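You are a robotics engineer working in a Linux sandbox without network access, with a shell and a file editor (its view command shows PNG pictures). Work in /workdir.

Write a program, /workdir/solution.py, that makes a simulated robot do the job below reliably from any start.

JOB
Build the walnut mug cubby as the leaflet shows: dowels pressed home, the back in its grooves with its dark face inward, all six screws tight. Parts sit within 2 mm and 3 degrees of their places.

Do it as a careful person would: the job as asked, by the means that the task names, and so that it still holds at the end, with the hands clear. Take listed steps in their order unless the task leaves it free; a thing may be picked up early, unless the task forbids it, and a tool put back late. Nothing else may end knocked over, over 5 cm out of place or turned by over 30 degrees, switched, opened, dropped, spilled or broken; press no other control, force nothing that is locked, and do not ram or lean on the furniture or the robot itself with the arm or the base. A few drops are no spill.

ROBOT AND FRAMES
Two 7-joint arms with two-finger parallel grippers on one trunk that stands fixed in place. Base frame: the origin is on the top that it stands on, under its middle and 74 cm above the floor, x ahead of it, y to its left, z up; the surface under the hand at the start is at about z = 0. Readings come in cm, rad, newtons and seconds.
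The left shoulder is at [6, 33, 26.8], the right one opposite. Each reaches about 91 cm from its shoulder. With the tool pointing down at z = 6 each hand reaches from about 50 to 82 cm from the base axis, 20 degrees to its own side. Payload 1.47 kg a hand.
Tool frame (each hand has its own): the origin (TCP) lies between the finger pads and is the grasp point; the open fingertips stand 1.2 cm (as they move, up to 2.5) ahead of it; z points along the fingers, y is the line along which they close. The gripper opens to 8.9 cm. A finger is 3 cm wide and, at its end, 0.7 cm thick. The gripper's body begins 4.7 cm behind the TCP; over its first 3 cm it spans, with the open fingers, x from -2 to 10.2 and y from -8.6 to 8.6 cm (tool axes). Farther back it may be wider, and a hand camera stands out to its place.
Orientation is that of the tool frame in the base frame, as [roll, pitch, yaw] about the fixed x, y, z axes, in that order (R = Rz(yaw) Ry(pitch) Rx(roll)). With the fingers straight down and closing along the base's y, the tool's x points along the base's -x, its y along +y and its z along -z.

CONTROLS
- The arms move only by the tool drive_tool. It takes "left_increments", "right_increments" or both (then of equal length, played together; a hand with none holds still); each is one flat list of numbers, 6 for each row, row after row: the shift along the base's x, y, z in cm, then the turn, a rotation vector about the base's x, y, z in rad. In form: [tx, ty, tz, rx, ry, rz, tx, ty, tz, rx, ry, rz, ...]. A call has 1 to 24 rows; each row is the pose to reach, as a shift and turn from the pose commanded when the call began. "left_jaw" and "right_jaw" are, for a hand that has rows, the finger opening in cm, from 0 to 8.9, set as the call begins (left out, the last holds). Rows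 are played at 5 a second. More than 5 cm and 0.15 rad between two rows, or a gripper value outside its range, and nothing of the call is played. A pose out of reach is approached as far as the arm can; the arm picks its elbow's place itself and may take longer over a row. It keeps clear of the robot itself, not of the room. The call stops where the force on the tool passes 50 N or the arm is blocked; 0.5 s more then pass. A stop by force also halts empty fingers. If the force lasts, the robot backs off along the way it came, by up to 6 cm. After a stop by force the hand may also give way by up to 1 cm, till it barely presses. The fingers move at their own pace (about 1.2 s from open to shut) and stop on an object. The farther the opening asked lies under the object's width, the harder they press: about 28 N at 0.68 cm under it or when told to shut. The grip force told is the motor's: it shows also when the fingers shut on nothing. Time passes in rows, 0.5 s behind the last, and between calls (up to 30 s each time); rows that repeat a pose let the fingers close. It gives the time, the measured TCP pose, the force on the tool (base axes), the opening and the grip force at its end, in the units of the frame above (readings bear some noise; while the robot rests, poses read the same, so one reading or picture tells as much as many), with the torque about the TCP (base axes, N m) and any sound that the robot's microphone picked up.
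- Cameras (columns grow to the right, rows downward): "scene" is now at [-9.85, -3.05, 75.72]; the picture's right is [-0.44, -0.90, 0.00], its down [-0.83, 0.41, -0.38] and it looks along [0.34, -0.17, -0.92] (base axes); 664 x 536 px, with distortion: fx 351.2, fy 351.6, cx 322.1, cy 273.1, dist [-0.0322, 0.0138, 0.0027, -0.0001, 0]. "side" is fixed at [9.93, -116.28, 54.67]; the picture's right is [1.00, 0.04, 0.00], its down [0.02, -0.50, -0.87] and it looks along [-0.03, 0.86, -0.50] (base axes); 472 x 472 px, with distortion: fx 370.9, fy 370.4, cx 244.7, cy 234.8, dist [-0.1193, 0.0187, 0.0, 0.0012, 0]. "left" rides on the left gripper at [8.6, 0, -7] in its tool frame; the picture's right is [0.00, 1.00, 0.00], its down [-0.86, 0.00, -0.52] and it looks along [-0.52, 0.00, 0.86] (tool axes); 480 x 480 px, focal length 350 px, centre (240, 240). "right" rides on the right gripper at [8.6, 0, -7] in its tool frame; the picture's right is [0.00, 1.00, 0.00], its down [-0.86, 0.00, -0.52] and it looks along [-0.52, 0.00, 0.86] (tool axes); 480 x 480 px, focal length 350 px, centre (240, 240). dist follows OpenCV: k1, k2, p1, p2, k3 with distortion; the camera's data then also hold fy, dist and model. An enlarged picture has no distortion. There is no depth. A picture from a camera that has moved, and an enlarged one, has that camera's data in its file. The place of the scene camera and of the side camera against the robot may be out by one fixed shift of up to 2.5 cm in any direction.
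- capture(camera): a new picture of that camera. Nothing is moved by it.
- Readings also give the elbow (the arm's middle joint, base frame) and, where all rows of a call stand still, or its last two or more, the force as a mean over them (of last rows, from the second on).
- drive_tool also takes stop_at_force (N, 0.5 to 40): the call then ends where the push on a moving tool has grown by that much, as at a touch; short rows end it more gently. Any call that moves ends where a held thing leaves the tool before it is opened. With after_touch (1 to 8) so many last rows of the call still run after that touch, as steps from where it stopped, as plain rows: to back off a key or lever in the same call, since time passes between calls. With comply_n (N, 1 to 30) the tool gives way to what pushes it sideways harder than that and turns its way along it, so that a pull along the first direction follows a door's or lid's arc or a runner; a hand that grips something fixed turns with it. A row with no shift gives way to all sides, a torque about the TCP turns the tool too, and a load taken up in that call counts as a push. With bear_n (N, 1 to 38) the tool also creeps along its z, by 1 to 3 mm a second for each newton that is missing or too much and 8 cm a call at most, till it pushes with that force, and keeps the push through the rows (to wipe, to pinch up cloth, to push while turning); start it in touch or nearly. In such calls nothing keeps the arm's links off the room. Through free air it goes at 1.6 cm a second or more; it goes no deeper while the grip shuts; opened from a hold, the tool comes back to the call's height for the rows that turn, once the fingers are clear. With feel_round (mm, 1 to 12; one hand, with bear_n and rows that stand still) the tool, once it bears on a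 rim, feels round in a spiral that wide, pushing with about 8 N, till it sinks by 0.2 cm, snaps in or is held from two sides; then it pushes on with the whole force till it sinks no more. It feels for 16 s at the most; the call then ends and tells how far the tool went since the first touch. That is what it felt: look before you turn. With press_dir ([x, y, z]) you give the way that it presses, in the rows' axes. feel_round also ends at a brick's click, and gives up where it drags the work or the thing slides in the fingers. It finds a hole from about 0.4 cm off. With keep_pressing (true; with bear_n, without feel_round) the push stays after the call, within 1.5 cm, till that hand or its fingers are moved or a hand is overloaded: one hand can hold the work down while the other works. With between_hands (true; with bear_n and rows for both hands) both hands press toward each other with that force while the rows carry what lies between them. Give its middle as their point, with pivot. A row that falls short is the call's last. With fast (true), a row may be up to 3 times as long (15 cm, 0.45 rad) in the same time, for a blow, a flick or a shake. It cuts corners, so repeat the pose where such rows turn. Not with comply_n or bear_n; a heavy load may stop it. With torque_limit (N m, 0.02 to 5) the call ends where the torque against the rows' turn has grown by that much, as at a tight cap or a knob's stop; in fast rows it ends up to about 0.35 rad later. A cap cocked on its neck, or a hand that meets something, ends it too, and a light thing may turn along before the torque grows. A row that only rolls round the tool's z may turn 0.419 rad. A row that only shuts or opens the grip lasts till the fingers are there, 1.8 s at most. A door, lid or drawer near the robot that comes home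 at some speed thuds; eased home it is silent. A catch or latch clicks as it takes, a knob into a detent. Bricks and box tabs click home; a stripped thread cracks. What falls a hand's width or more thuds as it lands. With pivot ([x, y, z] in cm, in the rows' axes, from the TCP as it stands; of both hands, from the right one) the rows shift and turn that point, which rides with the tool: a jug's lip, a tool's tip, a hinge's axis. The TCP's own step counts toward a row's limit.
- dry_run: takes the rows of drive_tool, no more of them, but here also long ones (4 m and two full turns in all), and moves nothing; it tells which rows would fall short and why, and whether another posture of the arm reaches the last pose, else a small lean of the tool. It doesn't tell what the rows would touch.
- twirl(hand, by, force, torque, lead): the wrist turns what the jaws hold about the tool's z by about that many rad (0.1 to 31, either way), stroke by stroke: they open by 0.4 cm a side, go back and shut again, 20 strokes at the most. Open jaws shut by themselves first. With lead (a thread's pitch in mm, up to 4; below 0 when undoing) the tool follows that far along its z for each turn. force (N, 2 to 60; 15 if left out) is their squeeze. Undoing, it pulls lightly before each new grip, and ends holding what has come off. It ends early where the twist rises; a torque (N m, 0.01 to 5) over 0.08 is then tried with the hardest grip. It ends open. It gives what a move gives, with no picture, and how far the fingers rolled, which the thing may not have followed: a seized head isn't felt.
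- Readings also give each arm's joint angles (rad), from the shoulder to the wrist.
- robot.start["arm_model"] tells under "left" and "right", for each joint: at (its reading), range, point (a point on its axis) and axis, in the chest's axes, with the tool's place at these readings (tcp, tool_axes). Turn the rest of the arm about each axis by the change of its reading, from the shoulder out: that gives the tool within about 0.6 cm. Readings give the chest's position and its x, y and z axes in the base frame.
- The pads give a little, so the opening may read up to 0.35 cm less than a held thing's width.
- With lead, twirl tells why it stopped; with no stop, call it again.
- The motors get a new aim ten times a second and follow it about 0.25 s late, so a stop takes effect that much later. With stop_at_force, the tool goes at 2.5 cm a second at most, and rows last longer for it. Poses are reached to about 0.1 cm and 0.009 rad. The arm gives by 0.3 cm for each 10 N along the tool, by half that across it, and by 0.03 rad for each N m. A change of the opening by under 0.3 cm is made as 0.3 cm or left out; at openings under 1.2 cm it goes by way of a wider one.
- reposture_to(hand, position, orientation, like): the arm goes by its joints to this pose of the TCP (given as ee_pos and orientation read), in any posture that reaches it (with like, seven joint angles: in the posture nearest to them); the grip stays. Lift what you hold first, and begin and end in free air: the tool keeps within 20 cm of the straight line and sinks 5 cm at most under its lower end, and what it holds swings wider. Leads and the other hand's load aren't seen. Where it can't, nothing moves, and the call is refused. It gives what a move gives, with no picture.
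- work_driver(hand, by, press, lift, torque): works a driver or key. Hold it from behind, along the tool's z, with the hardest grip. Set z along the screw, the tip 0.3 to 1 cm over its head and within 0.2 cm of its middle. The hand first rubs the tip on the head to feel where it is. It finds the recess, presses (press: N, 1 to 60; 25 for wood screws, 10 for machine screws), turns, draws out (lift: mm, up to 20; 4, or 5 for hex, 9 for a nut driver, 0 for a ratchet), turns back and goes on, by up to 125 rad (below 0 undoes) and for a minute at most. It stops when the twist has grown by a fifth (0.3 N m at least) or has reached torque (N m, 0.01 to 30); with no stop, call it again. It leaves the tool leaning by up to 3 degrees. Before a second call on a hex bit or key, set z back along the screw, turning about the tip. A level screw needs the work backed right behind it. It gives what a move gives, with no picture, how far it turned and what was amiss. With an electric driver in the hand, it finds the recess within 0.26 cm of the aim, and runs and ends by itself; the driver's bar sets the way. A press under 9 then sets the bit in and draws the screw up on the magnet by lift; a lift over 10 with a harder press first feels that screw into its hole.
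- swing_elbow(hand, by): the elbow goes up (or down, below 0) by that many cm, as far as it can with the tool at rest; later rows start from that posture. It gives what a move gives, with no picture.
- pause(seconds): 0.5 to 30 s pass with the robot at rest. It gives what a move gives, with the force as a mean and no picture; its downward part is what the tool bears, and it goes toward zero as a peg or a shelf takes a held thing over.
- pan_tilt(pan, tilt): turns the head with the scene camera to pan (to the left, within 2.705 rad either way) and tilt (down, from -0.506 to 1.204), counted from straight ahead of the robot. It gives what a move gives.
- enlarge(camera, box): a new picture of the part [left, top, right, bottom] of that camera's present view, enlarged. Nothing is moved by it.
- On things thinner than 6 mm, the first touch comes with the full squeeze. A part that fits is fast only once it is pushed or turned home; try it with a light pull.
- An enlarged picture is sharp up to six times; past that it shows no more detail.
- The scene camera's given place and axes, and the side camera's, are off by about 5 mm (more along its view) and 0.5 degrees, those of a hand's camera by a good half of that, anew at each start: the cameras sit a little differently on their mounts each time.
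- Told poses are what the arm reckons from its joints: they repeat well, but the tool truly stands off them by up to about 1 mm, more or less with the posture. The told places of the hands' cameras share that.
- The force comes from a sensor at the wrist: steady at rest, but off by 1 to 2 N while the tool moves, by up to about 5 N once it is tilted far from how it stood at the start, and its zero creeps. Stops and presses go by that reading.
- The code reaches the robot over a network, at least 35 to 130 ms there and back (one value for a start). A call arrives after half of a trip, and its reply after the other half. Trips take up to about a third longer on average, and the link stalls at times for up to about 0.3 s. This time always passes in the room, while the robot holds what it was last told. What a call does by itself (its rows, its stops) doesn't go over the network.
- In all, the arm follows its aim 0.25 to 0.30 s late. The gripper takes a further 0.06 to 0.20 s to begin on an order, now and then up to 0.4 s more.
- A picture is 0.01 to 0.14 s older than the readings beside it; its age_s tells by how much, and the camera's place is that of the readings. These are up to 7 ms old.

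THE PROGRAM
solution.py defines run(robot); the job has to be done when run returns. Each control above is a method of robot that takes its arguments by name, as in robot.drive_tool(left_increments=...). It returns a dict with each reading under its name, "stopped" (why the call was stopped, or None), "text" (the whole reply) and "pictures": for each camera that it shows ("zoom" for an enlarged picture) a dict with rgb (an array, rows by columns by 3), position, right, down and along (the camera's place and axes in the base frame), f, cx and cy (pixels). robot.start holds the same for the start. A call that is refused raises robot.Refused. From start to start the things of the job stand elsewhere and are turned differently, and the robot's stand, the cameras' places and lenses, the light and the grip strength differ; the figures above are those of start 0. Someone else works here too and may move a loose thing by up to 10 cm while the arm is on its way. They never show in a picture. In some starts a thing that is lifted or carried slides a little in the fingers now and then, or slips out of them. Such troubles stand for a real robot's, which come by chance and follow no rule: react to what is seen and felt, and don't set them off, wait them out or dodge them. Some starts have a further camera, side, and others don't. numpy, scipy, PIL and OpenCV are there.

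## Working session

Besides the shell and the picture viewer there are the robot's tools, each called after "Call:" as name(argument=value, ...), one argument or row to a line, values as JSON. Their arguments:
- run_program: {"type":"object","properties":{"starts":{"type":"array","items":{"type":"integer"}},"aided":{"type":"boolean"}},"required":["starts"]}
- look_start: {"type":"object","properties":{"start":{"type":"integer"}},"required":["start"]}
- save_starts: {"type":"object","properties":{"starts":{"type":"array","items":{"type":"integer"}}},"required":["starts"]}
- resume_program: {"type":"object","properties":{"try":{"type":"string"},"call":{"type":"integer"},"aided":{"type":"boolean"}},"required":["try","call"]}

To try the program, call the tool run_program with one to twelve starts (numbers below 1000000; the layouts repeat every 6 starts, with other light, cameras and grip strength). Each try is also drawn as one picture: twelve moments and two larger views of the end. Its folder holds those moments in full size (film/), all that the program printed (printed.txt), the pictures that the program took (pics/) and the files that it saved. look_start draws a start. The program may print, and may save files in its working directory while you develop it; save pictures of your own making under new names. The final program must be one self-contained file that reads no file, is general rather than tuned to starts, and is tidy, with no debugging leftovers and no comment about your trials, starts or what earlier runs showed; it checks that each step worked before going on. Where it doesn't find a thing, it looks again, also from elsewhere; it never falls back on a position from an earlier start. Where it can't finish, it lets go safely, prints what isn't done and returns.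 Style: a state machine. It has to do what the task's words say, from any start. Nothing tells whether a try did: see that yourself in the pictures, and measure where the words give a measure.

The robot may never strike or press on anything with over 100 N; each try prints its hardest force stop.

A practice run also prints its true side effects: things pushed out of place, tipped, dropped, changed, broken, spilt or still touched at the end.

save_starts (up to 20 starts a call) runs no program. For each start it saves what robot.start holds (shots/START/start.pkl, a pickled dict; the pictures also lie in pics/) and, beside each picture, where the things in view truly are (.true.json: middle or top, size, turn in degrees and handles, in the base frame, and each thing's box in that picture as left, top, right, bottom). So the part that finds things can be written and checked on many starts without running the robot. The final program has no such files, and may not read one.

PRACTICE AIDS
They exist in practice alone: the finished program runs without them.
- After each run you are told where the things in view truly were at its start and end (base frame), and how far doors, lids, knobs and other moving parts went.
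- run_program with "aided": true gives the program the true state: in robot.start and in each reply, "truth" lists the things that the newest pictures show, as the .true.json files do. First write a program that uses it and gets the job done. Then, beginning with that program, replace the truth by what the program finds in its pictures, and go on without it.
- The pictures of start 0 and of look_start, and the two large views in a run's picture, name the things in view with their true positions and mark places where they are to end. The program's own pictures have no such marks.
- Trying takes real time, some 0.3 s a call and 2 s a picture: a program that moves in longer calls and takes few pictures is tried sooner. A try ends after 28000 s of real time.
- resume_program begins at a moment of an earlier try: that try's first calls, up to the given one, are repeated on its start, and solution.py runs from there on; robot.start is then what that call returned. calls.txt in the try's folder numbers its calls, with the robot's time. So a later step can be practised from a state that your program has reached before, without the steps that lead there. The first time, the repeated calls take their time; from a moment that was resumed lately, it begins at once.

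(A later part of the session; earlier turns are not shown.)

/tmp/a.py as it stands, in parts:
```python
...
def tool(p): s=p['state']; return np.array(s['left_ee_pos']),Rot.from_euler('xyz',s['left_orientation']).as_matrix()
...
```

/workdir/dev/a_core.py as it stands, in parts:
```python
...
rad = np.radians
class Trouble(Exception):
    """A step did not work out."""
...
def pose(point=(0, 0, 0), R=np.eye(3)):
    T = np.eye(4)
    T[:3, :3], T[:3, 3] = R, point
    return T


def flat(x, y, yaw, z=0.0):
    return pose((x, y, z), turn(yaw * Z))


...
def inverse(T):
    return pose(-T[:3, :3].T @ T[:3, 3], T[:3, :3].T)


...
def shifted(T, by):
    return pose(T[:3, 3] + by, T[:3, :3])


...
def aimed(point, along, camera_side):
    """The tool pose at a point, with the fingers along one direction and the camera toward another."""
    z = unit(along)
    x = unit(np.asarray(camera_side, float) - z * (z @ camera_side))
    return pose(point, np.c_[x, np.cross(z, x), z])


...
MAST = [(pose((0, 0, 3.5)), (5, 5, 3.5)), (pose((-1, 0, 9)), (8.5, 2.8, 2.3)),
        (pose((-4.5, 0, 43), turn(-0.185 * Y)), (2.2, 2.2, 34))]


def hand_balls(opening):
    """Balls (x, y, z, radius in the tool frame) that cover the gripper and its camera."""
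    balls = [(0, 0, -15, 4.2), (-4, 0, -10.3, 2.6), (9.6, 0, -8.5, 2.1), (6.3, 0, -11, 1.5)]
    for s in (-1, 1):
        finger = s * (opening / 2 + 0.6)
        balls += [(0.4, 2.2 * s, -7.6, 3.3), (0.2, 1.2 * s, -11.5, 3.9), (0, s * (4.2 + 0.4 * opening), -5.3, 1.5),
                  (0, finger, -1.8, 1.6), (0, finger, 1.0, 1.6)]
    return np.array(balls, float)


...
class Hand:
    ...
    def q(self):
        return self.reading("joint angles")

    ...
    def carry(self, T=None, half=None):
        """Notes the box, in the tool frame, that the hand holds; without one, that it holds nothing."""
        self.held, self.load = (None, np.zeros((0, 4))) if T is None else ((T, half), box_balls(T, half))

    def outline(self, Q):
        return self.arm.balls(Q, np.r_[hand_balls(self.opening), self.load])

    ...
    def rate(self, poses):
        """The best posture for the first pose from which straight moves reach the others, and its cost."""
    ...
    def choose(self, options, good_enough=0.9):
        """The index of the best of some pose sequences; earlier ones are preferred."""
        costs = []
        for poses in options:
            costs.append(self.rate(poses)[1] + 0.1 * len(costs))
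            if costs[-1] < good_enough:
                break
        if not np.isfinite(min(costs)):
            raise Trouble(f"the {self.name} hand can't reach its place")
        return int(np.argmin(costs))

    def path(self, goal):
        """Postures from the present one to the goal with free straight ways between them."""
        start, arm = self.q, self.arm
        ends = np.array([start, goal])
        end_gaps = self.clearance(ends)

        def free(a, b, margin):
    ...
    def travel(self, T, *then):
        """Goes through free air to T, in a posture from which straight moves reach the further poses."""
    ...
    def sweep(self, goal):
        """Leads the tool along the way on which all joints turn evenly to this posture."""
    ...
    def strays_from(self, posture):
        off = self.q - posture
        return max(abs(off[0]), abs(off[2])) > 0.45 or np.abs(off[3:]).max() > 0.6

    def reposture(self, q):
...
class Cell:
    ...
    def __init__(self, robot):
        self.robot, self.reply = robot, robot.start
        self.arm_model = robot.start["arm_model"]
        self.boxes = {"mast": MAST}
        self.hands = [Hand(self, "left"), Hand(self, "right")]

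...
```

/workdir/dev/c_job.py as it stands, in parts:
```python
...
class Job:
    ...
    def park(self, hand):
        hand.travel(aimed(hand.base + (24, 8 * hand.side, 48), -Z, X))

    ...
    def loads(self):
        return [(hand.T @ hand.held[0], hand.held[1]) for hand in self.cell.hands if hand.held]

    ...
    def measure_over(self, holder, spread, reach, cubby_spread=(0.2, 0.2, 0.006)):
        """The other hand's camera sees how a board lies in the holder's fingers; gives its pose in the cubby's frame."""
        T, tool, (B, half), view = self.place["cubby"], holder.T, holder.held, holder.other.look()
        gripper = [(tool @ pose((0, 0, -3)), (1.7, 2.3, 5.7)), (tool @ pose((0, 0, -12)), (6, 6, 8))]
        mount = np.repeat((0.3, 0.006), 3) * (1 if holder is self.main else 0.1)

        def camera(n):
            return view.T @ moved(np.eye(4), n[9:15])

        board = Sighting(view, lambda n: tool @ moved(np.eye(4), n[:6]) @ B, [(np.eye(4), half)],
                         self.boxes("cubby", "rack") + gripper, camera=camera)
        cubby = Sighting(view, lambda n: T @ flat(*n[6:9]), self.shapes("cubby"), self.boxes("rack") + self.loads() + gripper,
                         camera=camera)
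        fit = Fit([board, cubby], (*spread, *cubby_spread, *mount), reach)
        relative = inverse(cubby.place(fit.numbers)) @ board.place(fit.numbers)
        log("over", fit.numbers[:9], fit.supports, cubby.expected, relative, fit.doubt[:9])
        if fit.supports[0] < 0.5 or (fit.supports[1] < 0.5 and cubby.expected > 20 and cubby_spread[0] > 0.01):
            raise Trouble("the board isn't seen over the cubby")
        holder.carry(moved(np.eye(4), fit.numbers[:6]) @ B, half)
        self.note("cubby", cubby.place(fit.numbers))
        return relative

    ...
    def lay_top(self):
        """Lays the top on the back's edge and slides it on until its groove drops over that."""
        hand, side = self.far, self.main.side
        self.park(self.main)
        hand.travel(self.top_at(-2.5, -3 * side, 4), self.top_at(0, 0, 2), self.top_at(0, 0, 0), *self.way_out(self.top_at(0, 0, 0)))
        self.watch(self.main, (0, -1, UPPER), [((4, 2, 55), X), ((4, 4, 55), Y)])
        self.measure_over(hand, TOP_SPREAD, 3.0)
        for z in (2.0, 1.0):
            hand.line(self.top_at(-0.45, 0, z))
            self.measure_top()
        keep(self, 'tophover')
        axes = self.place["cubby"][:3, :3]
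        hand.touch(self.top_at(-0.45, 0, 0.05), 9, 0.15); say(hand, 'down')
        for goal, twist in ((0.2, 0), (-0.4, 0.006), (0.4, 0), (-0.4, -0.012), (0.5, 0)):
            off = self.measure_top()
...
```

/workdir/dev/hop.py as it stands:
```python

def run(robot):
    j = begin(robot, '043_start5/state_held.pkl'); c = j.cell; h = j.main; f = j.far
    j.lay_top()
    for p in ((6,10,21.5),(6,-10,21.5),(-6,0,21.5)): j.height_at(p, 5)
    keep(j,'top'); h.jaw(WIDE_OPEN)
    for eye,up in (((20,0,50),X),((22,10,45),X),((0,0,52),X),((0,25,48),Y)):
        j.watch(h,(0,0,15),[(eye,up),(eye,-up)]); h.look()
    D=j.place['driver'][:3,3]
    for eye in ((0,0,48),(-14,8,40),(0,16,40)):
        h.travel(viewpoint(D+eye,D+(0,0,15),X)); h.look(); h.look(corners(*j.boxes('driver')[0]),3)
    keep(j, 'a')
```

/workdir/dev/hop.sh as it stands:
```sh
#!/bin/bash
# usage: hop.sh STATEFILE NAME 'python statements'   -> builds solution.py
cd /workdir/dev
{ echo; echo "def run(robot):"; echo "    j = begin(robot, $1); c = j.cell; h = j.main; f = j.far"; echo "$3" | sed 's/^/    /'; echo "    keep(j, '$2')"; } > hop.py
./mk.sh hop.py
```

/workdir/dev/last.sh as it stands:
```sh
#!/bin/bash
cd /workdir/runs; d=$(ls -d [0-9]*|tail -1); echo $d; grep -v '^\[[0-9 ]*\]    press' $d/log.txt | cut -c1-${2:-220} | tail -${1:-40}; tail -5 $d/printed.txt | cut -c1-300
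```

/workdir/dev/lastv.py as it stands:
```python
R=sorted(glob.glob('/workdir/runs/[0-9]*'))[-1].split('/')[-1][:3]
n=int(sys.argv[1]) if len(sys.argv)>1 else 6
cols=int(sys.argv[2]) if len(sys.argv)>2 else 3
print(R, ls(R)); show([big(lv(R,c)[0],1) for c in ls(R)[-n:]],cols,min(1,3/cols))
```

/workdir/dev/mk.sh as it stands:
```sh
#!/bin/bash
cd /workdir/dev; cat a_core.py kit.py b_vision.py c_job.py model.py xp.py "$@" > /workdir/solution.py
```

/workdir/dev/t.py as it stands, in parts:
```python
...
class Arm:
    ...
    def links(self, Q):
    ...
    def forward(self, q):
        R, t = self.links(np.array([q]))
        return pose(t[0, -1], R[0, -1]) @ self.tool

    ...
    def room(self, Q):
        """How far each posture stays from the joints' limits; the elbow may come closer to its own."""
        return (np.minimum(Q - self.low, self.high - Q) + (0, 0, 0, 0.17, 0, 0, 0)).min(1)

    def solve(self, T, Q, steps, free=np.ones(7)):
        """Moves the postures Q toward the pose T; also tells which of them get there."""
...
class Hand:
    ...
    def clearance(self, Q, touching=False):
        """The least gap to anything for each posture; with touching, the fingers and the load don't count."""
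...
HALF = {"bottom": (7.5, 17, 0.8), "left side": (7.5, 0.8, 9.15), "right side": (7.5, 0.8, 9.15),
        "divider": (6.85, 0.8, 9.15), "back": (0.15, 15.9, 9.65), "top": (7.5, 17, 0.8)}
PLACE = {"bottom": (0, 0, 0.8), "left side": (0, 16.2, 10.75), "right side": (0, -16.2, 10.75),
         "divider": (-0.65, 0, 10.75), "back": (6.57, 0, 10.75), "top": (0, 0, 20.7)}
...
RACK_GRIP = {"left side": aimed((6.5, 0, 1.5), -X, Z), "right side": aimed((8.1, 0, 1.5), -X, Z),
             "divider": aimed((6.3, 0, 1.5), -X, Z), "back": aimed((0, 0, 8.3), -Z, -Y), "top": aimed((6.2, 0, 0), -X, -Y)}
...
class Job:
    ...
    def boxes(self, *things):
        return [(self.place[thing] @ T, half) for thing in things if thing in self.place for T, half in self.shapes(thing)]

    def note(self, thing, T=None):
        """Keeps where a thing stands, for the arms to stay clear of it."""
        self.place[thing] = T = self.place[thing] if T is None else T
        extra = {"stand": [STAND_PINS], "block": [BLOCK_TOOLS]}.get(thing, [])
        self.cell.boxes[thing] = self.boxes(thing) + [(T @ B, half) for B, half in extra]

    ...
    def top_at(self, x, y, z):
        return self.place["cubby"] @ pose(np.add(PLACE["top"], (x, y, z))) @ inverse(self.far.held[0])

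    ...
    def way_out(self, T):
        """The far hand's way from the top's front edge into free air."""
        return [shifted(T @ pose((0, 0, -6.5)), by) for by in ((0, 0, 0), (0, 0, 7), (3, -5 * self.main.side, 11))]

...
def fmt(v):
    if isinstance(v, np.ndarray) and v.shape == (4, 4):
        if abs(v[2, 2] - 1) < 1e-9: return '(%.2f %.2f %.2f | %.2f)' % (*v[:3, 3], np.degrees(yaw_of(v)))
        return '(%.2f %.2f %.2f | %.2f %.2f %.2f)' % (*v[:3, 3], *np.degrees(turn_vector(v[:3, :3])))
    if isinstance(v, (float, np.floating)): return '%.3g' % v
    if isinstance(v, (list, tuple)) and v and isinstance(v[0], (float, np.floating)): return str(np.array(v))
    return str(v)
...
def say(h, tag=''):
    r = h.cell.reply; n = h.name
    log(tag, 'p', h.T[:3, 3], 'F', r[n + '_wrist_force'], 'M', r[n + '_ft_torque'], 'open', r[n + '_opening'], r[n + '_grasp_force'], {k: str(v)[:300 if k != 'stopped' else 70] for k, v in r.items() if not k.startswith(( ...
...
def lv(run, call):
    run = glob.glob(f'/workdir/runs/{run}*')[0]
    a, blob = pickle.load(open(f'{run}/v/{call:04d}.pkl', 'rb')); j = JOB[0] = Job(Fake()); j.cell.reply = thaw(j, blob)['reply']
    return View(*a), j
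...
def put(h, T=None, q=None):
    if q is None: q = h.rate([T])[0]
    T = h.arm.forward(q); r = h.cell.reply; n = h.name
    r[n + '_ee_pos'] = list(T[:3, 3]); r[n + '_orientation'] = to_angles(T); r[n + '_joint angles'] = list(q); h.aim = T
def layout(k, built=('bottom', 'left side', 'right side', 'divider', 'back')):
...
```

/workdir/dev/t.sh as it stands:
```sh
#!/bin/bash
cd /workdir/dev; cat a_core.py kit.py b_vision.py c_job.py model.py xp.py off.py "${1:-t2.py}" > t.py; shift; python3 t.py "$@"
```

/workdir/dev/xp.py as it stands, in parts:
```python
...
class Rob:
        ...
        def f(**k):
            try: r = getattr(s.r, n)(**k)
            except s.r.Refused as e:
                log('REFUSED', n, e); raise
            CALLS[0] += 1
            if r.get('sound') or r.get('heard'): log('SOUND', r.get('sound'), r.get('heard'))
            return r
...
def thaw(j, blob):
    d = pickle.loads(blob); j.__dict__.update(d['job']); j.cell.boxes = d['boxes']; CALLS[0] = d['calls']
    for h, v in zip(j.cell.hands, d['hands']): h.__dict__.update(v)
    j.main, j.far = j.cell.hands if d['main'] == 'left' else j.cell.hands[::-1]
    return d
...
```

View /workdir/pics/m.png

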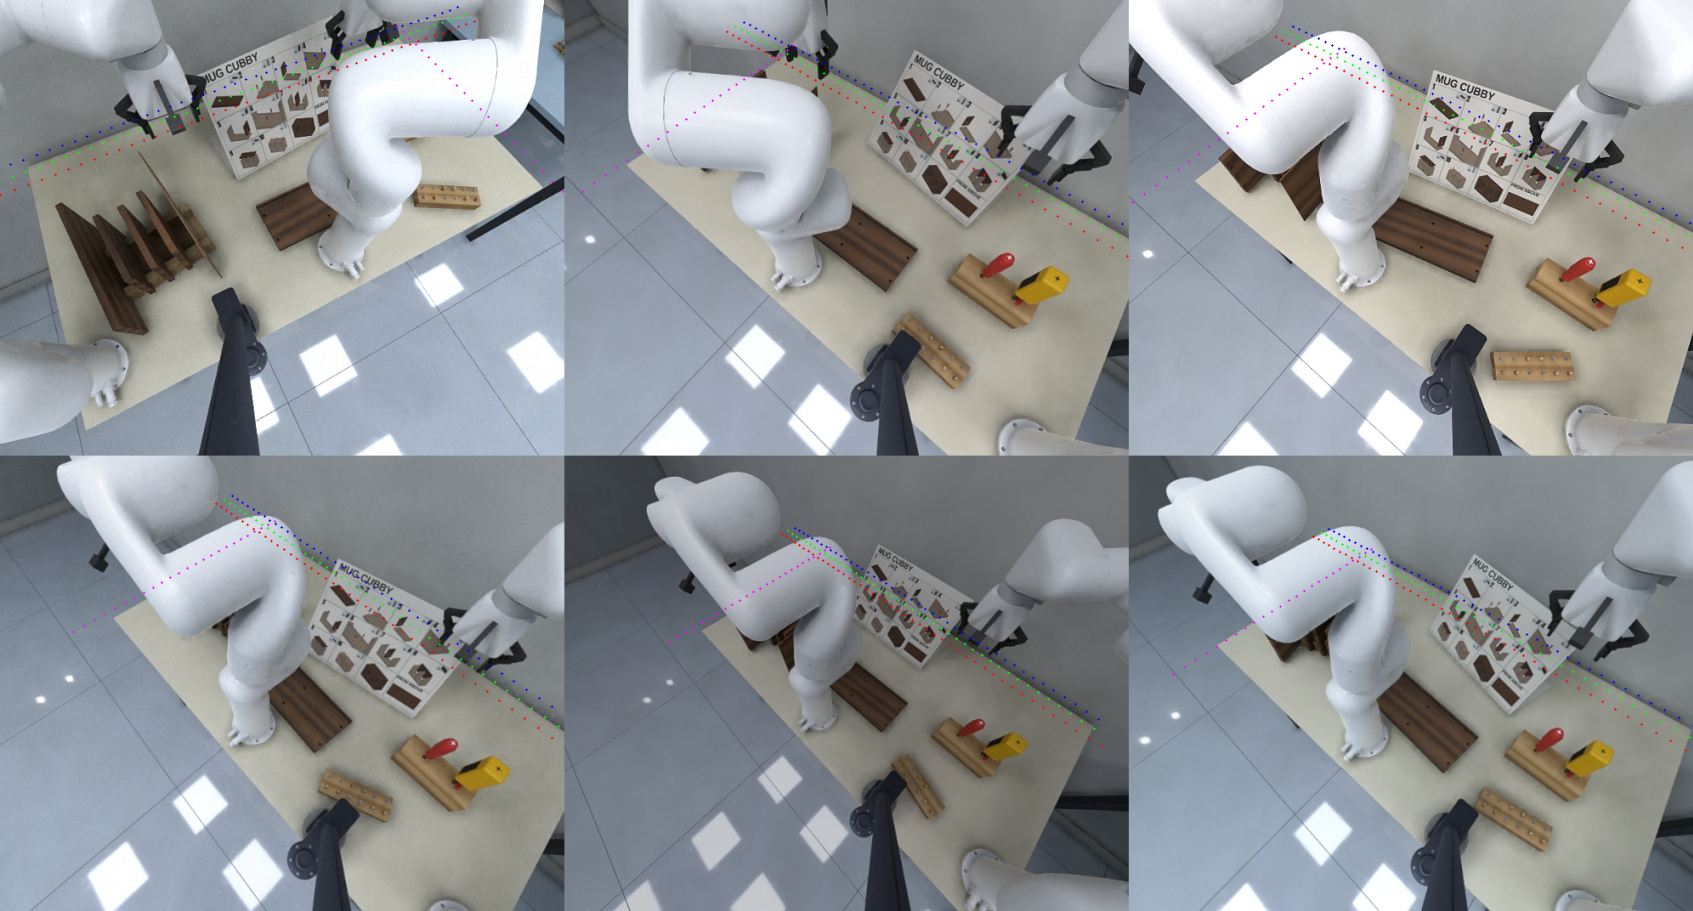

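```bash
cd /workdir/dev; python3 - <<'EOF'
s=open('a_core.py').read()
s=s.replace('''def hand_balls(opening):''','''WALL = [(pose((79, 0, 50)), (10, 200, 100))]


def hand_balls(opening):''').replace("(2.2, 2.2, 34))]\n\n\nWALL","(2.2, 2.2, 34))]\nWALL").replace('self.boxes = {"mast": MAST}','self.boxes = {"mast": MAST, "wall": WALL}')
open('a_core.py','w').write(s)
s=open('xp.py').read()
s=s.replace("j.cell.boxes = d['boxes'];","j.cell.boxes = d['boxes']; j.cell.boxes['wall'] = WALL;")
open('xp.py','w').write(s)
EOF
cat > t2.py <<'EOF'
v,j=lv('043',766); print('taker', j.far.q, 'giver', j.main.q)
for k in (1,):
    j = layout(k); j.racked=[]; j.note('rack'); f=j.far; side=j.main.side; h=j.main
    grip = aimed((-7.1, -9.3 * side, 0), (np.cos(rad(55)), side * np.sin(rad(55)), 0), -X); back=pose((0,0,-8))
    for x,y,a,z in ((38,0,55,44),(36,8,60,44),(36,8,45,44),(36,12,45,40),(36,12,35,40),(34,16,30,40),(34,20,20,40),(34,20,40,40),(34,20,55,40),(34,24,55,38),(30,14,55,38),(30,14,35,38)):
        M=flat(x,y*side,rad(a)*side,z)
        put(f, aimed(f.base + (24, 8 * f.side, 48), -Z, X)); f.carry()
        h.carry(inverse(RACK_GRIP['top']),HALF['top']); j.cell.reply[h.name+'_opening']=1.6
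        H=M@RACK_GRIP['top']; qh,ch=h.rate([H,H@back])
        if not np.isfinite(ch): print(x,y,a,z,'giver no'); continue
        put(h,q=qh); j.cell.reply[f.name+'_opening']=4.5
        G=M@grip; q,c=f.rate([shifted(G@back,7*Z),G@back,G])
        put(h, aimed(h.base + (24, 8 * h.side, 48), -Z, X)); h.carry()
        L=j.place['cubby']@pose(np.add(PLACE['top'],(-2.5,-3*side,4)))@grip
        q2,c2=f.rate([shifted(G@back,7*Z),G@back,G,shifted(L,(0,0,z-24.7-4)),L])
        print(x,y,a,z,'giver',round(ch,2),qh.round(1),'taker',round(c,2),None if q is None else q.round(1),'chain',round(c2,2),None if q2 is None else q2.round(1))
EOF
./t.sh t2.py
```

```text
taker [-0.447  0.122  0.206  1.899  1.267  2.105  2.613] giver [ 0.054  0.164  0.035  1.838  1.33   2.037 -0.489]
38 0 55 44 giver 0.28 [ 0.1  0.2  0.   1.8  1.3  2.  -0.5] taker 0.54 [-0.3  0.   0.   1.8  1.4  2.2  2.8] chain inf [-0.7  0.   0.4  1.8  1.4  2.1  2.8]
36 8 60 44 giver 0.27 [-0.1  0.   0.   2.   1.3  2.1 -0.5] taker 0.65 [-0.1  0.1  0.   1.8  1.4  2.   2.8] chain inf [-0.4  0.1  0.4  1.8  1.4  2.   2.8]
36 8 45 44 giver no
36 12 45 40 giver no
36 12 35 40 giver no
34 16 30 40 giver no
34 20 20 40 giver no
34 20 40 40 giver no
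34 20 55 40 giver 0.28 [-0.4  0.2  0.   1.9  1.   2.4 -0.8] taker 0.61 [ 0.2 -0.1  0.   2.1  1.5  1.7  2.7] chain inf [-0.2 -0.1  0.4  2.1  1.6  1.7  2.7]
34 24 55 38 giver 0.29 [-0.4  0.2  0.   1.8  0.9  2.4 -0.8] taker 0.64 [ 0.3 -0.   0.   2.1  1.6  1.6  2.7] chain inf [-0.1 -0.   0.4  2.1  1.6  1.6  2.7]
30 14 55 38 giver 0.28 [-0.2  0.   0.   2.1  1.   2.2 -0.8] taker 0.58 [ 0.1 -0.2  0.   2.3  1.5  1.8  2.7] chain inf [-0.4 -0.3  0.4  2.3  1.5  1.9  2.7]
30 14 35 38 giver 0.57 [-0.1  0.3  0.   1.8  0.9  2.4 -0.8] taker 0.93 [ 0.2 -0.8  0.   2.7  1.6  1.4  2.8] chain inf [-0.5 -1.   0.4  2.7  1.8  1.9  2.9]
```

```bash
cd /workdir/dev; cat > t2.py <<'EOF'
import time
j = layout(5); j.racked=[]; j.note('rack'); f=j.far; side=j.main.side; h=j.main
grip = aimed((-7.1, -9.3 * side, 0), (np.cos(rad(55)), side * np.sin(rad(55)), 0), -X)
f.carry(inverse(grip),HALF['top']); j.cell.reply[f.name+'_opening']=1.6
q0=np.array([-0.3,0,0,1.8,1.4,2.2,2.8]); G=flat(38,0,rad(55),44)@grip; q0=f.arm.solve(G,[q0],30)[0][0]; put(f,q=q0)
q1,c=f.rate([j.top_at(-2.5, -3 * side, 4), j.top_at(0, 0, 2), j.top_at(0, 0, 0), *j.way_out(j.top_at(0,0,0))]); print(q0,q1,c)
def tau(Q):
    R,t=f.arm.links(Q); A=R[:,-1]@f.arm.tool[:3,:3]; g=-A[:,2,:]  # gravity in tool axes
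    return np.cross(f.held[0][:3,3],g)[:,1]*5/100
Q=np.linspace(q0,q1,21); print(tau(Q)); print(f.clearance(Q))
# grid in (J5,J7) for mid J1-4,J6
for J6 in (1.0,1.6):
    print('J6',J6)
    for J7 in np.arange(3,-3.1,-.5):
        Q=np.array([[0,0,0,2.0,J5,J6,J7] for J5 in np.arange(1.5,-2.8,-.3)]); print('%4.1f'%J7,' '.join('%5.2f'%v for v in tau(Q)))
EOF
./t.sh t2.py
```

```text
[-0.198 -0.046  0.1    2.086  1.361  1.969  2.629] [ 1.47  -0.252  0.     2.816 -2.63   1.054  1.3  ] 1.1496537418540935
[ 0.    -0.017 -0.036 -0.059 -0.089 -0.125 -0.169 -0.217 -0.269 -0.321 -0.368 -0.406 -0.432 -0.441 -0.431 -0.401 -0.351 -0.282 -0.197 -0.102 -0.   ]
[12.887  9.506  4.579  2.77  -0.795 -2.731 -2.726 -2.654 -2.548 -0.924 -0.829 -1.349 -1.845 -1.411 -1.263 -3.221 -1.586 -1.769 -1.858 -0.074  3.3  ]
J6 1.0
 3.0 -0.10 -0.02  0.05  0.09  0.11  0.11  0.07  0.01 -0.07 -0.16 -0.25 -0.34 -0.41 -0.47 -0.50
 2.5  0.18  0.23  0.25  0.23  0.17  0.09 -0.02 -0.13 -0.25 -0.37 -0.46 -0.52 -0.56 -0.56 -0.52
 2.0  0.41  0.42  0.38  0.31  0.19  0.06 -0.09 -0.24 -0.37 -0.48 -0.55 -0.58 -0.57 -0.51 -0.41
 1.5  0.55  0.51  0.43  0.32  0.17  0.02 -0.14 -0.28 -0.40 -0.47 -0.51 -0.50 -0.44 -0.34 -0.20
 1.0  0.55  0.48  0.38  0.26  0.12 -0.02 -0.15 -0.25 -0.32 -0.35 -0.34 -0.29 -0.20 -0.09  0.05
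 0.5  0.42  0.34  0.24  0.14  0.04 -0.05 -0.11 -0.15 -0.16 -0.14 -0.09 -0.01  0.08  0.19  0.29
 0.0  0.19  0.11  0.04 -0.01 -0.05 -0.06 -0.05 -0.01  0.04  0.11  0.19  0.27  0.35  0.41  0.45
-0.5 -0.09 -0.14 -0.16 -0.15 -0.11 -0.05  0.04  0.14  0.24  0.34  0.42  0.49  0.52  0.53  0.51
-1.0 -0.34 -0.35 -0.32 -0.25 -0.15 -0.02  0.12  0.26  0.38  0.48  0.55  0.58  0.57  0.52  0.43
-1.5 -0.51 -0.47 -0.40 -0.28 -0.14  0.02  0.17  0.32  0.43  0.51  0.55  0.54  0.48  0.38  0.25
-2.0 -0.55 -0.48 -0.37 -0.24 -0.09  0.06  0.19  0.31  0.38  0.42  0.41  0.36  0.27  0.14  0.00
-2.5 -0.46 -0.36 -0.25 -0.13 -0.02  0.09  0.17  0.23  0.24  0.23  0.18  0.09 -0.01 -0.13 -0.25
-3.0 -0.25 -0.16 -0.07  0.01  0.07  0.11  0.11  0.09  0.05 -0.02 -0.10 -0.19 -0.29 -0.37 -0.44
J6 1.6
 3.0 -0.17 -0.17 -0.18 -0.19 -0.21 -0.23 -0.26 -0.28 -0.30 -0.31 -0.32 -0.32 -0.31 -0.30 -0.28
 2.5  0.12  0.10  0.06 -0.01 -0.09 -0.19 -0.28 -0.37 -0.44 -0.49 -0.51 -0.51 -0.47 -0.42 -0.34
 2.0  0.38  0.35  0.29  0.18  0.06 -0.09 -0.23 -0.36 -0.47 -0.55 -0.58 -0.58 -0.53 -0.44 -0.32
 1.5  0.55  0.52  0.45  0.34  0.20  0.04 -0.12 -0.26 -0.38 -0.47 -0.51 -0.50 -0.45 -0.36 -0.23
 1.0  0.58  0.56  0.50  0.41  0.29  0.16  0.03 -0.10 -0.20 -0.27 -0.31 -0.31 -0.27 -0.19 -0.09
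 0.5  0.47  0.46  0.43  0.39  0.32  0.25  0.17  0.10  0.04 -0.01 -0.04 -0.04 -0.02  0.01  0.07
 0.0  0.25  0.26  0.27  0.27  0.28  0.28  0.28  0.27  0.27  0.26  0.25  0.23  0.22  0.22  0.21
-0.5 -0.04 -0.01  0.04  0.10  0.17  0.25  0.32  0.39  0.43  0.46  0.47  0.45  0.42  0.36  0.29
-1.0 -0.31 -0.27 -0.20 -0.10  0.03  0.16  0.29  0.41  0.50  0.56  0.58  0.56  0.50  0.41  0.29
-1.5 -0.51 -0.47 -0.38 -0.26 -0.12  0.04  0.20  0.34  0.45  0.52  0.55  0.53  0.46  0.36  0.22
-2.0 -0.58 -0.55 -0.47 -0.36 -0.23 -0.09  0.06  0.18  0.29  0.35  0.38  0.37  0.31  0.21  0.09
-2.5 -0.51 -0.49 -0.44 -0.37 -0.28 -0.19 -0.09 -0.01  0.06  0.10  0.12  0.11  0.07  0.01 -0.07
-3.0 -0.32 -0.31 -0.30 -0.28 -0.26 -0.23 -0.21 -0.19 -0.18 -0.17 -0.17 -0.17 -0.18 -0.20 -0.21
```

```bash
cd /workdir/dev; cat > t2.py <<'EOF'
import time
j = layout(1); j.racked=[]; j.note('rack'); f=j.far; side=j.main.side; h=j.main
grip = aimed((-7.1, -9.3 * side, 0), (np.cos(rad(55)), side * np.sin(rad(55)), 0), -X)
f.carry(inverse(grip),HALF['top']); j.cell.reply[f.name+'_opening']=1.6
q0=np.array([-0.3,0,0,1.8,1.4,2.2,2.8]); G=flat(38,0,rad(55),44)@grip; q0=f.arm.solve(G,[q0],30)[0][0]; put(f,q=q0)
q1,c=f.rate([j.top_at(-2.5, -3 * side, 4), j.top_at(0, 0, 2), j.top_at(0, 0, 0), *j.way_out(j.top_at(0,0,0))])
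j.cell.boxes={'mast':MAST,'wall':WALL,'slab':[(pose((50,0,13.5)),(32,100,13.5))]}
q1=f.arm.solve(shifted(f.arm.forward(q1),(6,-8,14)),[q1],30)[0][0]; print(q0,q1,f.clearance(np.array([q0,q1])))
def tau(Q):
    R,t=f.arm.links(Q); A=R[:,-1]@f.arm.tool[:3,:3]; g=-A[:,2,:]
    return np.cross(f.held[0][:3,3],g)[:,1]*5/100
def ev(V):
    W=np.r_[[q0],V,[q1]]; Q=np.concatenate([np.linspace(a,b,10)[1:] for a,b in zip(W,W[1:])])
    g=f.clearance(Q).min(); t=np.abs(tau(Q)).max(); L=np.abs(np.diff(W,axis=0)).sum(); r=f.arm.room(V).min()
    return -min(g,7)+40*max(t,.12)+.15*L+20*max(.3-r,0)+10*max(.7-V[:,5].min(),0),g,t,L
rng=np.random.default_rng(0)
V=np.array([[0,-.3,0,1.6,0,1.2,2.4],[0.5,-.3,0,1.6,0,1.1,.3],[1.0,-.3,0,1.8,-1.5,1,.3]]); best=ev(V); t0=time.time(); s=.25
while time.time()-t0<100:
    s=.3*(1-(time.time()-t0)/105)
    D=rng.normal(size=V.shape)*s*(rng.random(V.shape)<.25); D[:,2]=0
    e=ev(V+D)
    if e[0]<best[0]: best=e; V=V+D
print(best); print(V.round(2))
for q in V: print(fmt(f.arm.forward(q)[:3,3]), f.arm.forward(q)[:3,2])
EOF
./t.sh t2.py
```

```text
[-0.198 -0.046  0.1    2.086  1.361  1.968  2.629] [ 1.268 -0.867 -0.214  2.765 -2.87   0.367  1.153] [9.303 5.36 ]
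(np.float64(2.518837652551281), np.float64(5.201498987329425), np.float64(0.12235541303031913), np.float64(18.840800791119605))
[[ 0.75 -0.34  0.    0.98 -0.02  2.58  2.21]
 [ 0.97 -0.58  0.    1.69 -0.39  1.61 -1.2 ]
 [ 1.18 -0.92  0.    1.87 -1.54  0.77 -0.36]]
[ 17.36  -23.055  63.062] [-0.049 -0.063 -0.997]
[ 31.715 -12.06   58.489] [ 0.523  0.092 -0.848]
[ 25.124 -16.961  88.069] [0.868 0.289 0.404]
```

```bash
cd /workdir/dev; cat > t2.py <<'EOF'
import time
j = layout(1); j.racked=[]; j.note('rack'); f=j.far; side=j.main.side; h=j.main
grip = aimed((-7.1, -9.3 * side, 0), (np.cos(rad(55)), side * np.sin(rad(55)), 0), -X)
f.carry(inverse(grip),HALF['top']); j.cell.reply[f.name+'_opening']=1.6
q0=np.array([-0.3,0,0,1.8,1.4,2.2,2.8]); G=flat(38,0,rad(55),44)@grip; q0=f.arm.solve(G,[q0],30)[0][0]; put(f,q=q0)
j.note('cubby',flat(27,23.5,.07))
q1,c=f.rate([j.top_at(-2.5, -3 * side, 4), j.top_at(0, 0, 2), j.top_at(0, 0, 0), *j.way_out(j.top_at(0,0,0))])
real=dict(j.cell.boxes); slab={'mast':MAST,'wall':WALL,'slab':[(pose((50,0,13.5)),(32,100,13.5))]}
def tau(Q):
    R,t=f.arm.links(Q); A=R[:,-1]@f.arm.tool[:3,:3]; g=-A[:,2,:]
    return np.cross(f.held[0][:3,3],g)[:,1]*5/100
def ev(V):
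    W=np.r_[[q0],V,[q1]]; Q=np.concatenate([np.linspace(a,b,9)[1:] for a,b in zip(W,W[1:])])
    j.cell.boxes=slab; g=f.clearance(Q[:-8]).min(); j.cell.boxes=real; g=min(g,(f.clearance(Q[-8:])+np.linspace(0,3.5,8)).min())
    t=np.abs(tau(Q)).max(); L=np.abs(np.diff(W,axis=0)).max(1).sum()+.3*np.abs(np.diff(W,axis=0)).sum(); r=f.arm.room(V).min()
    return -min(g,6)+30*max(t,.15)+.3*L+20*max(.3-r,0)+10*max(.9-V[:,5].min(),0)+10*max(1.3-V[:,3].min(),0)+10*max(-.7-V[:,1].min(),0),g,t,L
rng=np.random.default_rng(1)
V=np.array([[.5,-.3,0,1.4,0,2,2.3],[0.8,-.5,0,1.6,-.3,1.5,-.5],[1.1,-.6,0,1.9,-1.5,.9,0],[1.3,-.6,0,2.4,-2.5,.9,1.0]]); best=ev(V); t0=time.time()
while time.time()-t0<120:
    s=.3*(1-(time.time()-t0)/125)
    D=rng.normal(size=V.shape)*s*(rng.random(V.shape)<.2); D[:,2]=0
    e=ev(V+D)
    if e[0]<best[0]: best=e; V=V+D
print(best); print(V.round(1).tolist(), ev(V.round(1)))
for q in V: print(fmt(f.arm.forward(q)[:3,3]), f.arm.forward(q)[:3,2])
EOF
./t.sh t2.py
```

```text
(np.float64(3.369697456387621), np.float64(5.210464077228422), np.float64(0.16696830059937484), np.float64(11.903708385449326))
[[0.9, -0.5, 0.0, 1.3, 0.2, 2.2, 2.4], [1.5, -0.4, 0.0, 1.5, -0.5, 1.8, -0.4], [1.4, -0.3, 0.0, 1.6, -1.8, 1.0, -0.1], [0.9, -0.4, 0.0, 1.9, -2.5, 1.1, 0.4]] (np.float64(4.580391158576541), np.float64(3.559648530603887), np.float64(0.15271449943705048), np.float64(11.862015686896378))
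[ 15.084 -14.742  62.646] [ 0.024  0.254 -0.967]
[22.574 -1.825 59.686] [ 0.5    0.125 -0.857]
[27.742 10.569 81.283] [0.85  0.388 0.356]
[42.426 -4.84  80.462] [0.69  0.018 0.724]
```

```bash
cd /workdir/dev; python3 - <<'EOF'
s=open('a_core.py').read()
s=s.replace('''            raise Trouble(f"the {self.name} hand can't reach its place")
        for _ in range(4):
            way = self.path(goal)
            if all(self.sweep(q) for q in way[1:]):
                return
''','''            raise Trouble(f"the {self.name} hand can't reach its place")
        self.take_posture(goal)

    def take_posture(self, goal):
        for _ in range(4):
            way = self.path(np.array(goal))
            if all(self.sweep(q) for q in way[1:]):
                return
''')
open('a_core.py','w').write(s)
s=open('kit.py').read()
s+='''
# Postures, high over the table, by which the wrist that holds the top turns round without its weight twisting it.
WRIST_TURN = [(0.9, -0.5, 0, 1.3, 0.2, 2.2, 2.4), (1.5, -0.4, 0, 1.5, -0.5, 1.8, -0.4),
              (1.4, -0.3, 0, 1.6, -1.8, 1.0, -0.1), (0.9, -0.4, 0, 1.9, -2.5, 1.1, 0.4)]
'''
open('kit.py','w').write(s)
s=open('c_job.py').read()
s=s.replace('''        self.park(self.main)
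        hand.travel(self.top_at(-2.5''','''        self.park(self.main)
        for posture in WRIST_TURN:
            hand.take_posture(posture); say(hand, 'via')
        hand.travel(self.top_at(-2.5''')
open('c_job.py','w').write(s)
EOF
./mk.sh hop.py
```

```text
(no output)
```

Call:
resume_program(
  try="043_start5",
  call=771,
)

```text
start 5: the program crashed; ended at 1383 s after 91 calls; force stops 0; side effects: none; picture: runs/046_start5/film.png
truly, at the start (base frame, cm): cubby bottom middle [21.4, 25.7, 0.8], turned -96.0 degrees; cubby side middle [24.2, 73.5, 8.3], turned 17.0 degrees; cubby side middle [27.4, 63.0, 8.3], turned 17.0 degrees; cubby divider middle [25.8, 68.2, 7.7], turned 17.0 degrees; cubby back middle [28.9, 57.9, 10.5], turned 17.0 degrees; cubby top middle [22.5, 79.3, 8.3], turned 17.0 degrees; wooden dowel middle [11.6, -2.9, 3.0], turned -82.0 degrees; wooden dowel middle [12.0, -5.9, 3.0], turned -82.0 degrees; wooden dowel middle [13.3, -14.8, 3.0], turned -82.0 degrees; wooden dowel middle [13.8, -17.8, 3.0], turned -82.0 degrees; wooden dowel middle [15.4, -8.4, 3.0], turned -82.0 degrees; wooden dowel middle [15.9, -11.4, 3.0], turned -82.0 degrees; cross screwdriver middle [31.0, -5.9, 10.1], turned -90.0 degrees; electric cross screwdriver middle [30.9, -14.3, 15.9], turned -90.0 degrees; way bar (green end pushed in: it drives in; red: o middle [30.4, -14.3, 10.8], slid to 0.5 (shut -0.5, open 0.5); board holder middle [25.6, 68.7, 2.0], turned -73.0 degrees
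truly, at the end (base frame, cm): cubby bottom middle [28.0, 24.1, 0.8], turned -91.0 degrees; cubby side middle [28.4, 40.3, 10.8], turned 107.0 degrees; cubby side middle [27.7, 7.9, 10.8], turned -103.0 degrees; cubby divider middle [27.4, 24.1, 10.8], turned -180.0 degrees; cubby back middle [34.6, 23.9, 10.7], turned -91.0 degrees; cubby top middle [28.0, 24.1, 20.7], turned -91.0 degrees; electric cross screwdriver middle [30.9, -14.3, 15.9], turned -90.0 degrees; cross screwdriver middle [31.0, -5.9, 10.1], turned -90.0 degrees; way bar (green end pushed in: it drives in; red: o middle [30.4, -14.3, 10.8], slid to 0.5 (shut -0.5, open 0.5); electric cross screwdriver shaft middle [31.0, -14.3, 5.5], turned to -0.0 degrees (shut 0.0, open 360.0); tool block middle [31.0, -10.0, 3.5], turned -90.0 degrees; screw stand middle [14.1, -10.1, 1.6], turned -82.0 degrees
truly, parts that move: way bar (green end pushed in: it drives in; red: o slides from -5 (shut) to 5 (open) mm: 5 at the start, 5 to 5 on the way, 5 at the end; electric cross screwdriver shaft turns from 0 (shut) to 360 (open) degrees: -0 at the start, -0 to -0 on the way, -0 at the end
Traceback (most recent call last):
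  File "solution.py", line 1485, in run
    h.travel(viewpoint(D+eye,D+(0,0,15),X)); h.look(); h.look(corners(*j.boxes('driver')[0]),3)
    ~~~~~~~~^^^^^^^^^^^^^^^^^^^^^^^^^^^^^^^
  File "solution.py", line 1470, in _tv
    _travel(s, T, *then)
    ~~~~~~~^^^^^^^^^^^^^
  File "solution.py", line 410, in travel
    self.take_posture(goal)
    ~~~~~~~~~~~~~~~~~^^^^^^
  File "solution.py", line 417, in take_posture
    raise Trouble(f"the {self.name} hand doesn't get to its place")
<run_path>.Trouble: the left hand doesn't get to its place
```

```bash
cd /workdir/dev; ./last.sh 40 200; ./t.sh lastv.py 10 4
```

```text
046_start5
[775 1254] via p [ 14.91 -13.98  61.43] F [-0.2  1.  -5. ] M [-0.29 -0.05  0.  ] open 1.58 27.8 {}
[777 1261] via p [20.58 -1.72 58.94] F [-0.6 -0.4 -5.4] M [-0.04  0.17  0.02] open 1.58 27.5 {}
[778 1265] via p [29.74  8.81 81.93] F [-1.9  1.6 -5. ] M [-0.09  0.63 -0.31] open 1.58 28.1 {}
[779 1268] via p [41.87 -5.41 82.14] F [-3.6  3.6 -4.6] M [ 0.46  0.83 -0.36] open 1.58 28.1 {}
[787 1283] over [-0.083  0.028 -0.141  0.015 -0.052 -0.005 -0.093 -0.065  0.001] [0.692 0.771] 175 (-1.98 -3.48 24.64 | -0.78 0.19 -3.10) [0.095 0.076 0.097 0.012 0.004 0.015 0.043 0.045 0.001]
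[790 1285] over [ 0.155  0.061 -0.061  0.008 -0.011  0.009 -0.    -0.    -0.   ] [0.922 0.5  ] 24 (-0.52 -0.07 22.58 | -0.32 0.56 -0.62) [0.04  0.066 0.049 0.005 0.001 0.005 0.    0.    0.   ]
[793 1288] over [-0.05  -0.012  0.033  0.001  0.    -0.001 -0.    -0.    -0.   ] [0.926 1.   ] 27 (-0.38 -0.06 21.70 | -0.10 0.14 -0.03) [0.038 0.067 0.05  0.006 0.001 0.006 0.    0.    0.   ]
[793 1288] KEEP tophover
[794 1290] down p [20.37 15.08 20.79] F [ 0.5  2.2 -0.2] M [-0.38 -0.36 -0.25] open 1.58 27.7 {}
[796 1291] over [-0.001 -0.036  0.025 -0.003 -0.001 -0.005 -0.    -0.     0.   ] [0.931 0.3  ] 30 (-0.43 0.02 21.13 | 0.11 -1.40 -0.14) [0.042 0.069 0.051 0.006 0.001 0.006 0.    0.    0.   ]
[797 1293] slid p [20.94 15.01 20.73] F [-2.   2.5  0.3] M [-0.21 -0.37 -0.05] open 1.58 27.7 {}
[799 1294] over [ 0.05  -0.012 -0.025 -0.001  0.003 -0.004  0.     0.     0.   ] [0.936 0.   ] 0 (0.01 0.02 21.11 | 0.29 -1.62 0.30) [0.049 0.068 0.05  0.005 0.001 0.005 0.    0.    0.   ]
[800 1296] slid p [20.77 14.97 20.71] F [2.3 2.5 0.2] M [-0.34 -0.49 -0.19] open 1.58 27.5 {}
[802 1297] over [ 0.038 -0.007 -0.03  -0.002  0.     0.001 -0.    -0.     0.   ] [0.929 1.   ] 12 (-0.21 -0.03 21.09 | 0.12 -1.90 0.31) [0.042 0.068 0.051 0.006 0.001 0.006 0.    0.    0.   ]
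[803 1300] slid p [20.96 15.04 20.69] F [ 1.1  2.9 -1.2] M [-0.22 -0.24 -0.01] open 1.58 28.2 {'stopped': 'stopped in row 7 (right hand): the force on the tool changed by as muc'}
[805 1301] over [-0.042 -0.027  0.024  0.021 -0.008  0.023  0.     0.     0.   ] [0.931 0.   ] 0 (0.07 0.02 20.83 | 0.06 -0.18 0.13) [0.05  0.068 0.052 0.006 0.001 0.006 0.    0.    0.   ]
[806 1303] open p [20.97 15.04 20.53] F [ 0.6  2.5 -0.5] M [ 0.07 -0.07 -0.12] open 3.17 0.1 {}
[808 1306] out p [17.5   9.52 20.58] F [ 0.7  2.2 -0.3] M [ 0.04 -0.05 -0.08] open 3.17 0.2 {}
[809 1308] out p [17.53  9.54 27.54] F [ 0.4  3.  -0.4] M [ 0.07 -0.06 -0.19] open 3.17 0.1 {}
[810 1309] out p [20.5   4.46 31.5 ] F [ 0.5  3.1 -0.5] M [ 0.06 -0.07 -0.18] open 3.17 0.1 {}
[821 1328] height -0.13 p [34.18 33.96 23.92] F [ 0.8  0.  -0.3] M [-0.04  0.15  0.  ] open 0 22.3 {'stopped': 'stopped in row 9 (left hand): the force on the tool changed by as much'}
[827 1337] height -0.10 p [33.83 13.96 23.95] F [ 0.8  0.3 -0.2] M [-0.06  0.12  0.  ] open 0 22.3 {'stopped': 'stopped in row 9 (left hand): the force on the tool changed by as much'}
[833 1344] height -0.10 p [21.99 24.19 23.95] F [ 0.7  0.5 -0.4] M [-0.07  0.14 -0.01] open 0 22 {'stopped': 'stopped in row 9 (left hand): the force on the tool changed by as much'}
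[834 1345] KEEP top
[856 1374] sweep left False want [ 1.37 -0.    0.    1.73 -0.55  1.33  1.48] got [ 0.09 -0.01  1.28  1.73 -0.54  1.33  1.48] None
[858 1378] sweep left False want [ 1.37 -0.    0.    1.73 -0.55  1.33  1.48] got [ 0.09 -0.01  1.28  1.73 -0.54  1.33  1.48] None
[860 1380] sweep left False want [ 1.37 -0.    0.    1.73 -0.55  1.33  1.48] got [ 0.09 -0.01  1.28  1.74 -0.55  1.33  1.48] None
[862 1383] sweep left False want [ 1.37 -0.    0.    1.73 -0.55  1.33  1.48] got [ 0.09 -0.01  1.28  1.73 -0.54  1.33  1.48] None
    self.take_posture(goal)
    ~~~~~~~~~~~~~~~~~^^^^^^
  File "solution.py", line 417, in take_posture
    raise Trouble(f"the {self.name} hand doesn't get to its place")
<run_path>.Trouble: the left hand doesn't get to its place
046 [787, 790, 793, 796, 799, 802, 805, 812, 839, 844, 849, 854]
```

```bash
cd /workdir/dev; python3 - <<'EOF'
s=open('a_core.py').read()
s=s.replace('''        off = self.q - posture
        return max(abs(off[0]), abs(off[2])) > 0.45 or np.abs(off[3:]).max() > 0.6
''','''        here, there = self.outline([self.q, posture])[0]
        return np.linalg.norm(here - there, axis=1).max() > 8 or np.abs(self.q - posture)[3:].max() > 0.6
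''')
open('a_core.py','w').write(s)
s=open('c_job.py').read()
s=s.replace('''self.boxes("cubby", "rack") + gripper, camera=camera)''','''self.boxes("cubby", "rack", "block", "stand") + gripper, camera=camera)''')
s=s.replace('''self.boxes("rack") + self.loads() + gripper,''','''self.boxes("rack", "block", "stand") + self.loads() + gripper,''')
open('c_job.py','w').write(s)
EOF
./t.sh lastv.py 4 2
```

```text
046 [787, 790, 793, 796, 799, 802, 805, 812, 839, 844, 849, 854]
```

View /workdir/pics/m.png

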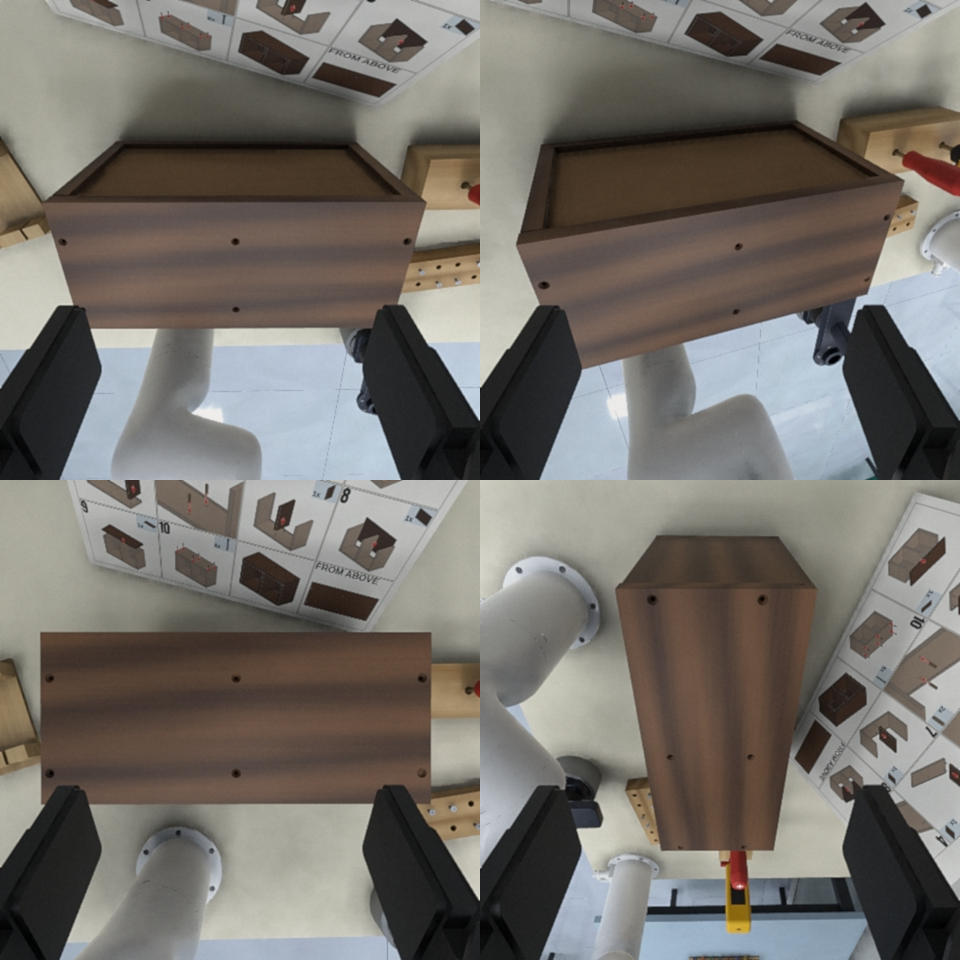

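```bash
cd /workdir/dev; ./hop.sh "'046_start5/state_top.pkl'" a "h.jaw(WIDE_OPEN); D=j.place['driver'][:3,3]; log(j.place['driver'], j.place['block'])
for eye,up in (((0,0,50),X),((14,0,42),X),((0,-18,40),-Y),((-12,8,40),Y)):
    h.travel(viewpoint(D+eye,D+(0,0,14),up)); h.look(corners(*j.boxes('driver')[0]),4)
j.watch(h,(0,0,15),[((20,0,50),X)]); h.look()"
```

```text
(no output)
```

Call:
resume_program(
  try="046_start5",
  call=834,
)

```text
start 5: the program crashed; ended at 1358 s after 14 calls; force stops 0; side effects: none; picture: runs/047_start5/film.png
truly, at the start (base frame, cm): cubby bottom middle [21.4, 25.7, 0.8], turned -96.0 degrees; cubby side middle [24.2, 73.5, 8.3], turned 17.0 degrees; cubby side middle [27.4, 63.0, 8.3], turned 17.0 degrees; cubby divider middle [25.8, 68.2, 7.7], turned 17.0 degrees; cubby back middle [28.9, 57.9, 10.5], turned 17.0 degrees; cubby top middle [22.5, 79.3, 8.3], turned 17.0 degrees; wooden dowel middle [11.6, -2.9, 3.0], turned -82.0 degrees; wooden dowel middle [12.0, -5.9, 3.0], turned -82.0 degrees; wooden dowel middle [13.3, -14.8, 3.0], turned -82.0 degrees; wooden dowel middle [13.8, -17.8, 3.0], turned -82.0 degrees; wooden dowel middle [15.4, -8.4, 3.0], turned -82.0 degrees; wooden dowel middle [15.9, -11.4, 3.0], turned -82.0 degrees; cross screwdriver middle [31.0, -5.9, 10.1], turned -90.0 degrees; electric cross screwdriver middle [30.9, -14.3, 15.9], turned -90.0 degrees; way bar (green end pushed in: it drives in; red: o middle [30.4, -14.3, 10.8], slid to 0.5 (shut -0.5, open 0.5); board holder middle [25.6, 68.7, 2.0], turned -73.0 degrees
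truly, at the end (base frame, cm): cubby bottom middle [28.1, 24.1, 0.8], turned -91.0 degrees; cubby side middle [28.4, 40.3, 10.8], turned 169.0 degrees; cubby side middle [27.7, 7.9, 10.8], turned -130.0 degrees; cubby divider middle [27.4, 24.1, 10.8], turned -117.0 degrees; cubby back middle [34.6, 23.9, 10.7], turned -91.0 degrees; cubby top middle [27.3, 24.3, 20.9], turned -87.0 degrees; electric cross screwdriver middle [30.9, -14.3, 15.9], turned -90.0 degrees; way bar (green end pushed in: it drives in; red: o middle [30.4, -14.3, 10.8], slid to 0.5 (shut -0.5, open 0.5); cross screwdriver middle [31.0, -5.9, 10.1], turned -90.0 degrees; electric cross screwdriver shaft middle [31.0, -14.3, 5.5], turned to -0.0 degrees (shut 0.0, open 360.0); tool block middle [31.0, -10.0, 3.5], turned -90.0 degrees; screw stand middle [14.1, -10.1, 1.6], turned -82.0 degrees
truly, parts that move: way bar (green end pushed in: it drives in; red: o slides from -5 (shut) to 5 (open) mm: 5 at the start, 5 to 5 on the way, 5 at the end; electric cross screwdriver shaft turns from 0 (shut) to 360 (open) degrees: -0 at the start, -0 to -0 on the way, -0 at the end
Traceback (most recent call last):
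  File "solution.py", line 1480, in run
    h.travel(viewpoint(D+eye,D+(0,0,14),up)); h.look(corners(*j.boxes('driver')[0]),4)
    ~~~~~~~~^^^^^^^^^^^^^^^^^^^^^^^^^^^^^^^^
  File "solution.py", line 1470, in _tv
    _travel(s, T, *then)
    ~~~~~~~^^^^^^^^^^^^^
  File "solution.py", line 409, in travel
    raise Trouble(f"the {self.name} hand can't reach its place")
<run_path>.Trouble: the left hand can't reach its place
```

```bash
cd /workdir/dev; ./last.sh 40 200; ./t.sh lastv.py 5 3
```

```text
047_start5
[835 1343] (30.94 -14.06 0.00 | 0.00) (30.75 -10.03 0.00 | 0.00)
    _travel(s, T, *then)
    ~~~~~~~^^^^^^^^^^^^^
  File "solution.py", line 409, in travel
    raise Trouble(f"the {self.name} hand can't reach its place")
<run_path>.Trouble: the left hand can't reach its place
047 [839, 843, 848]
```

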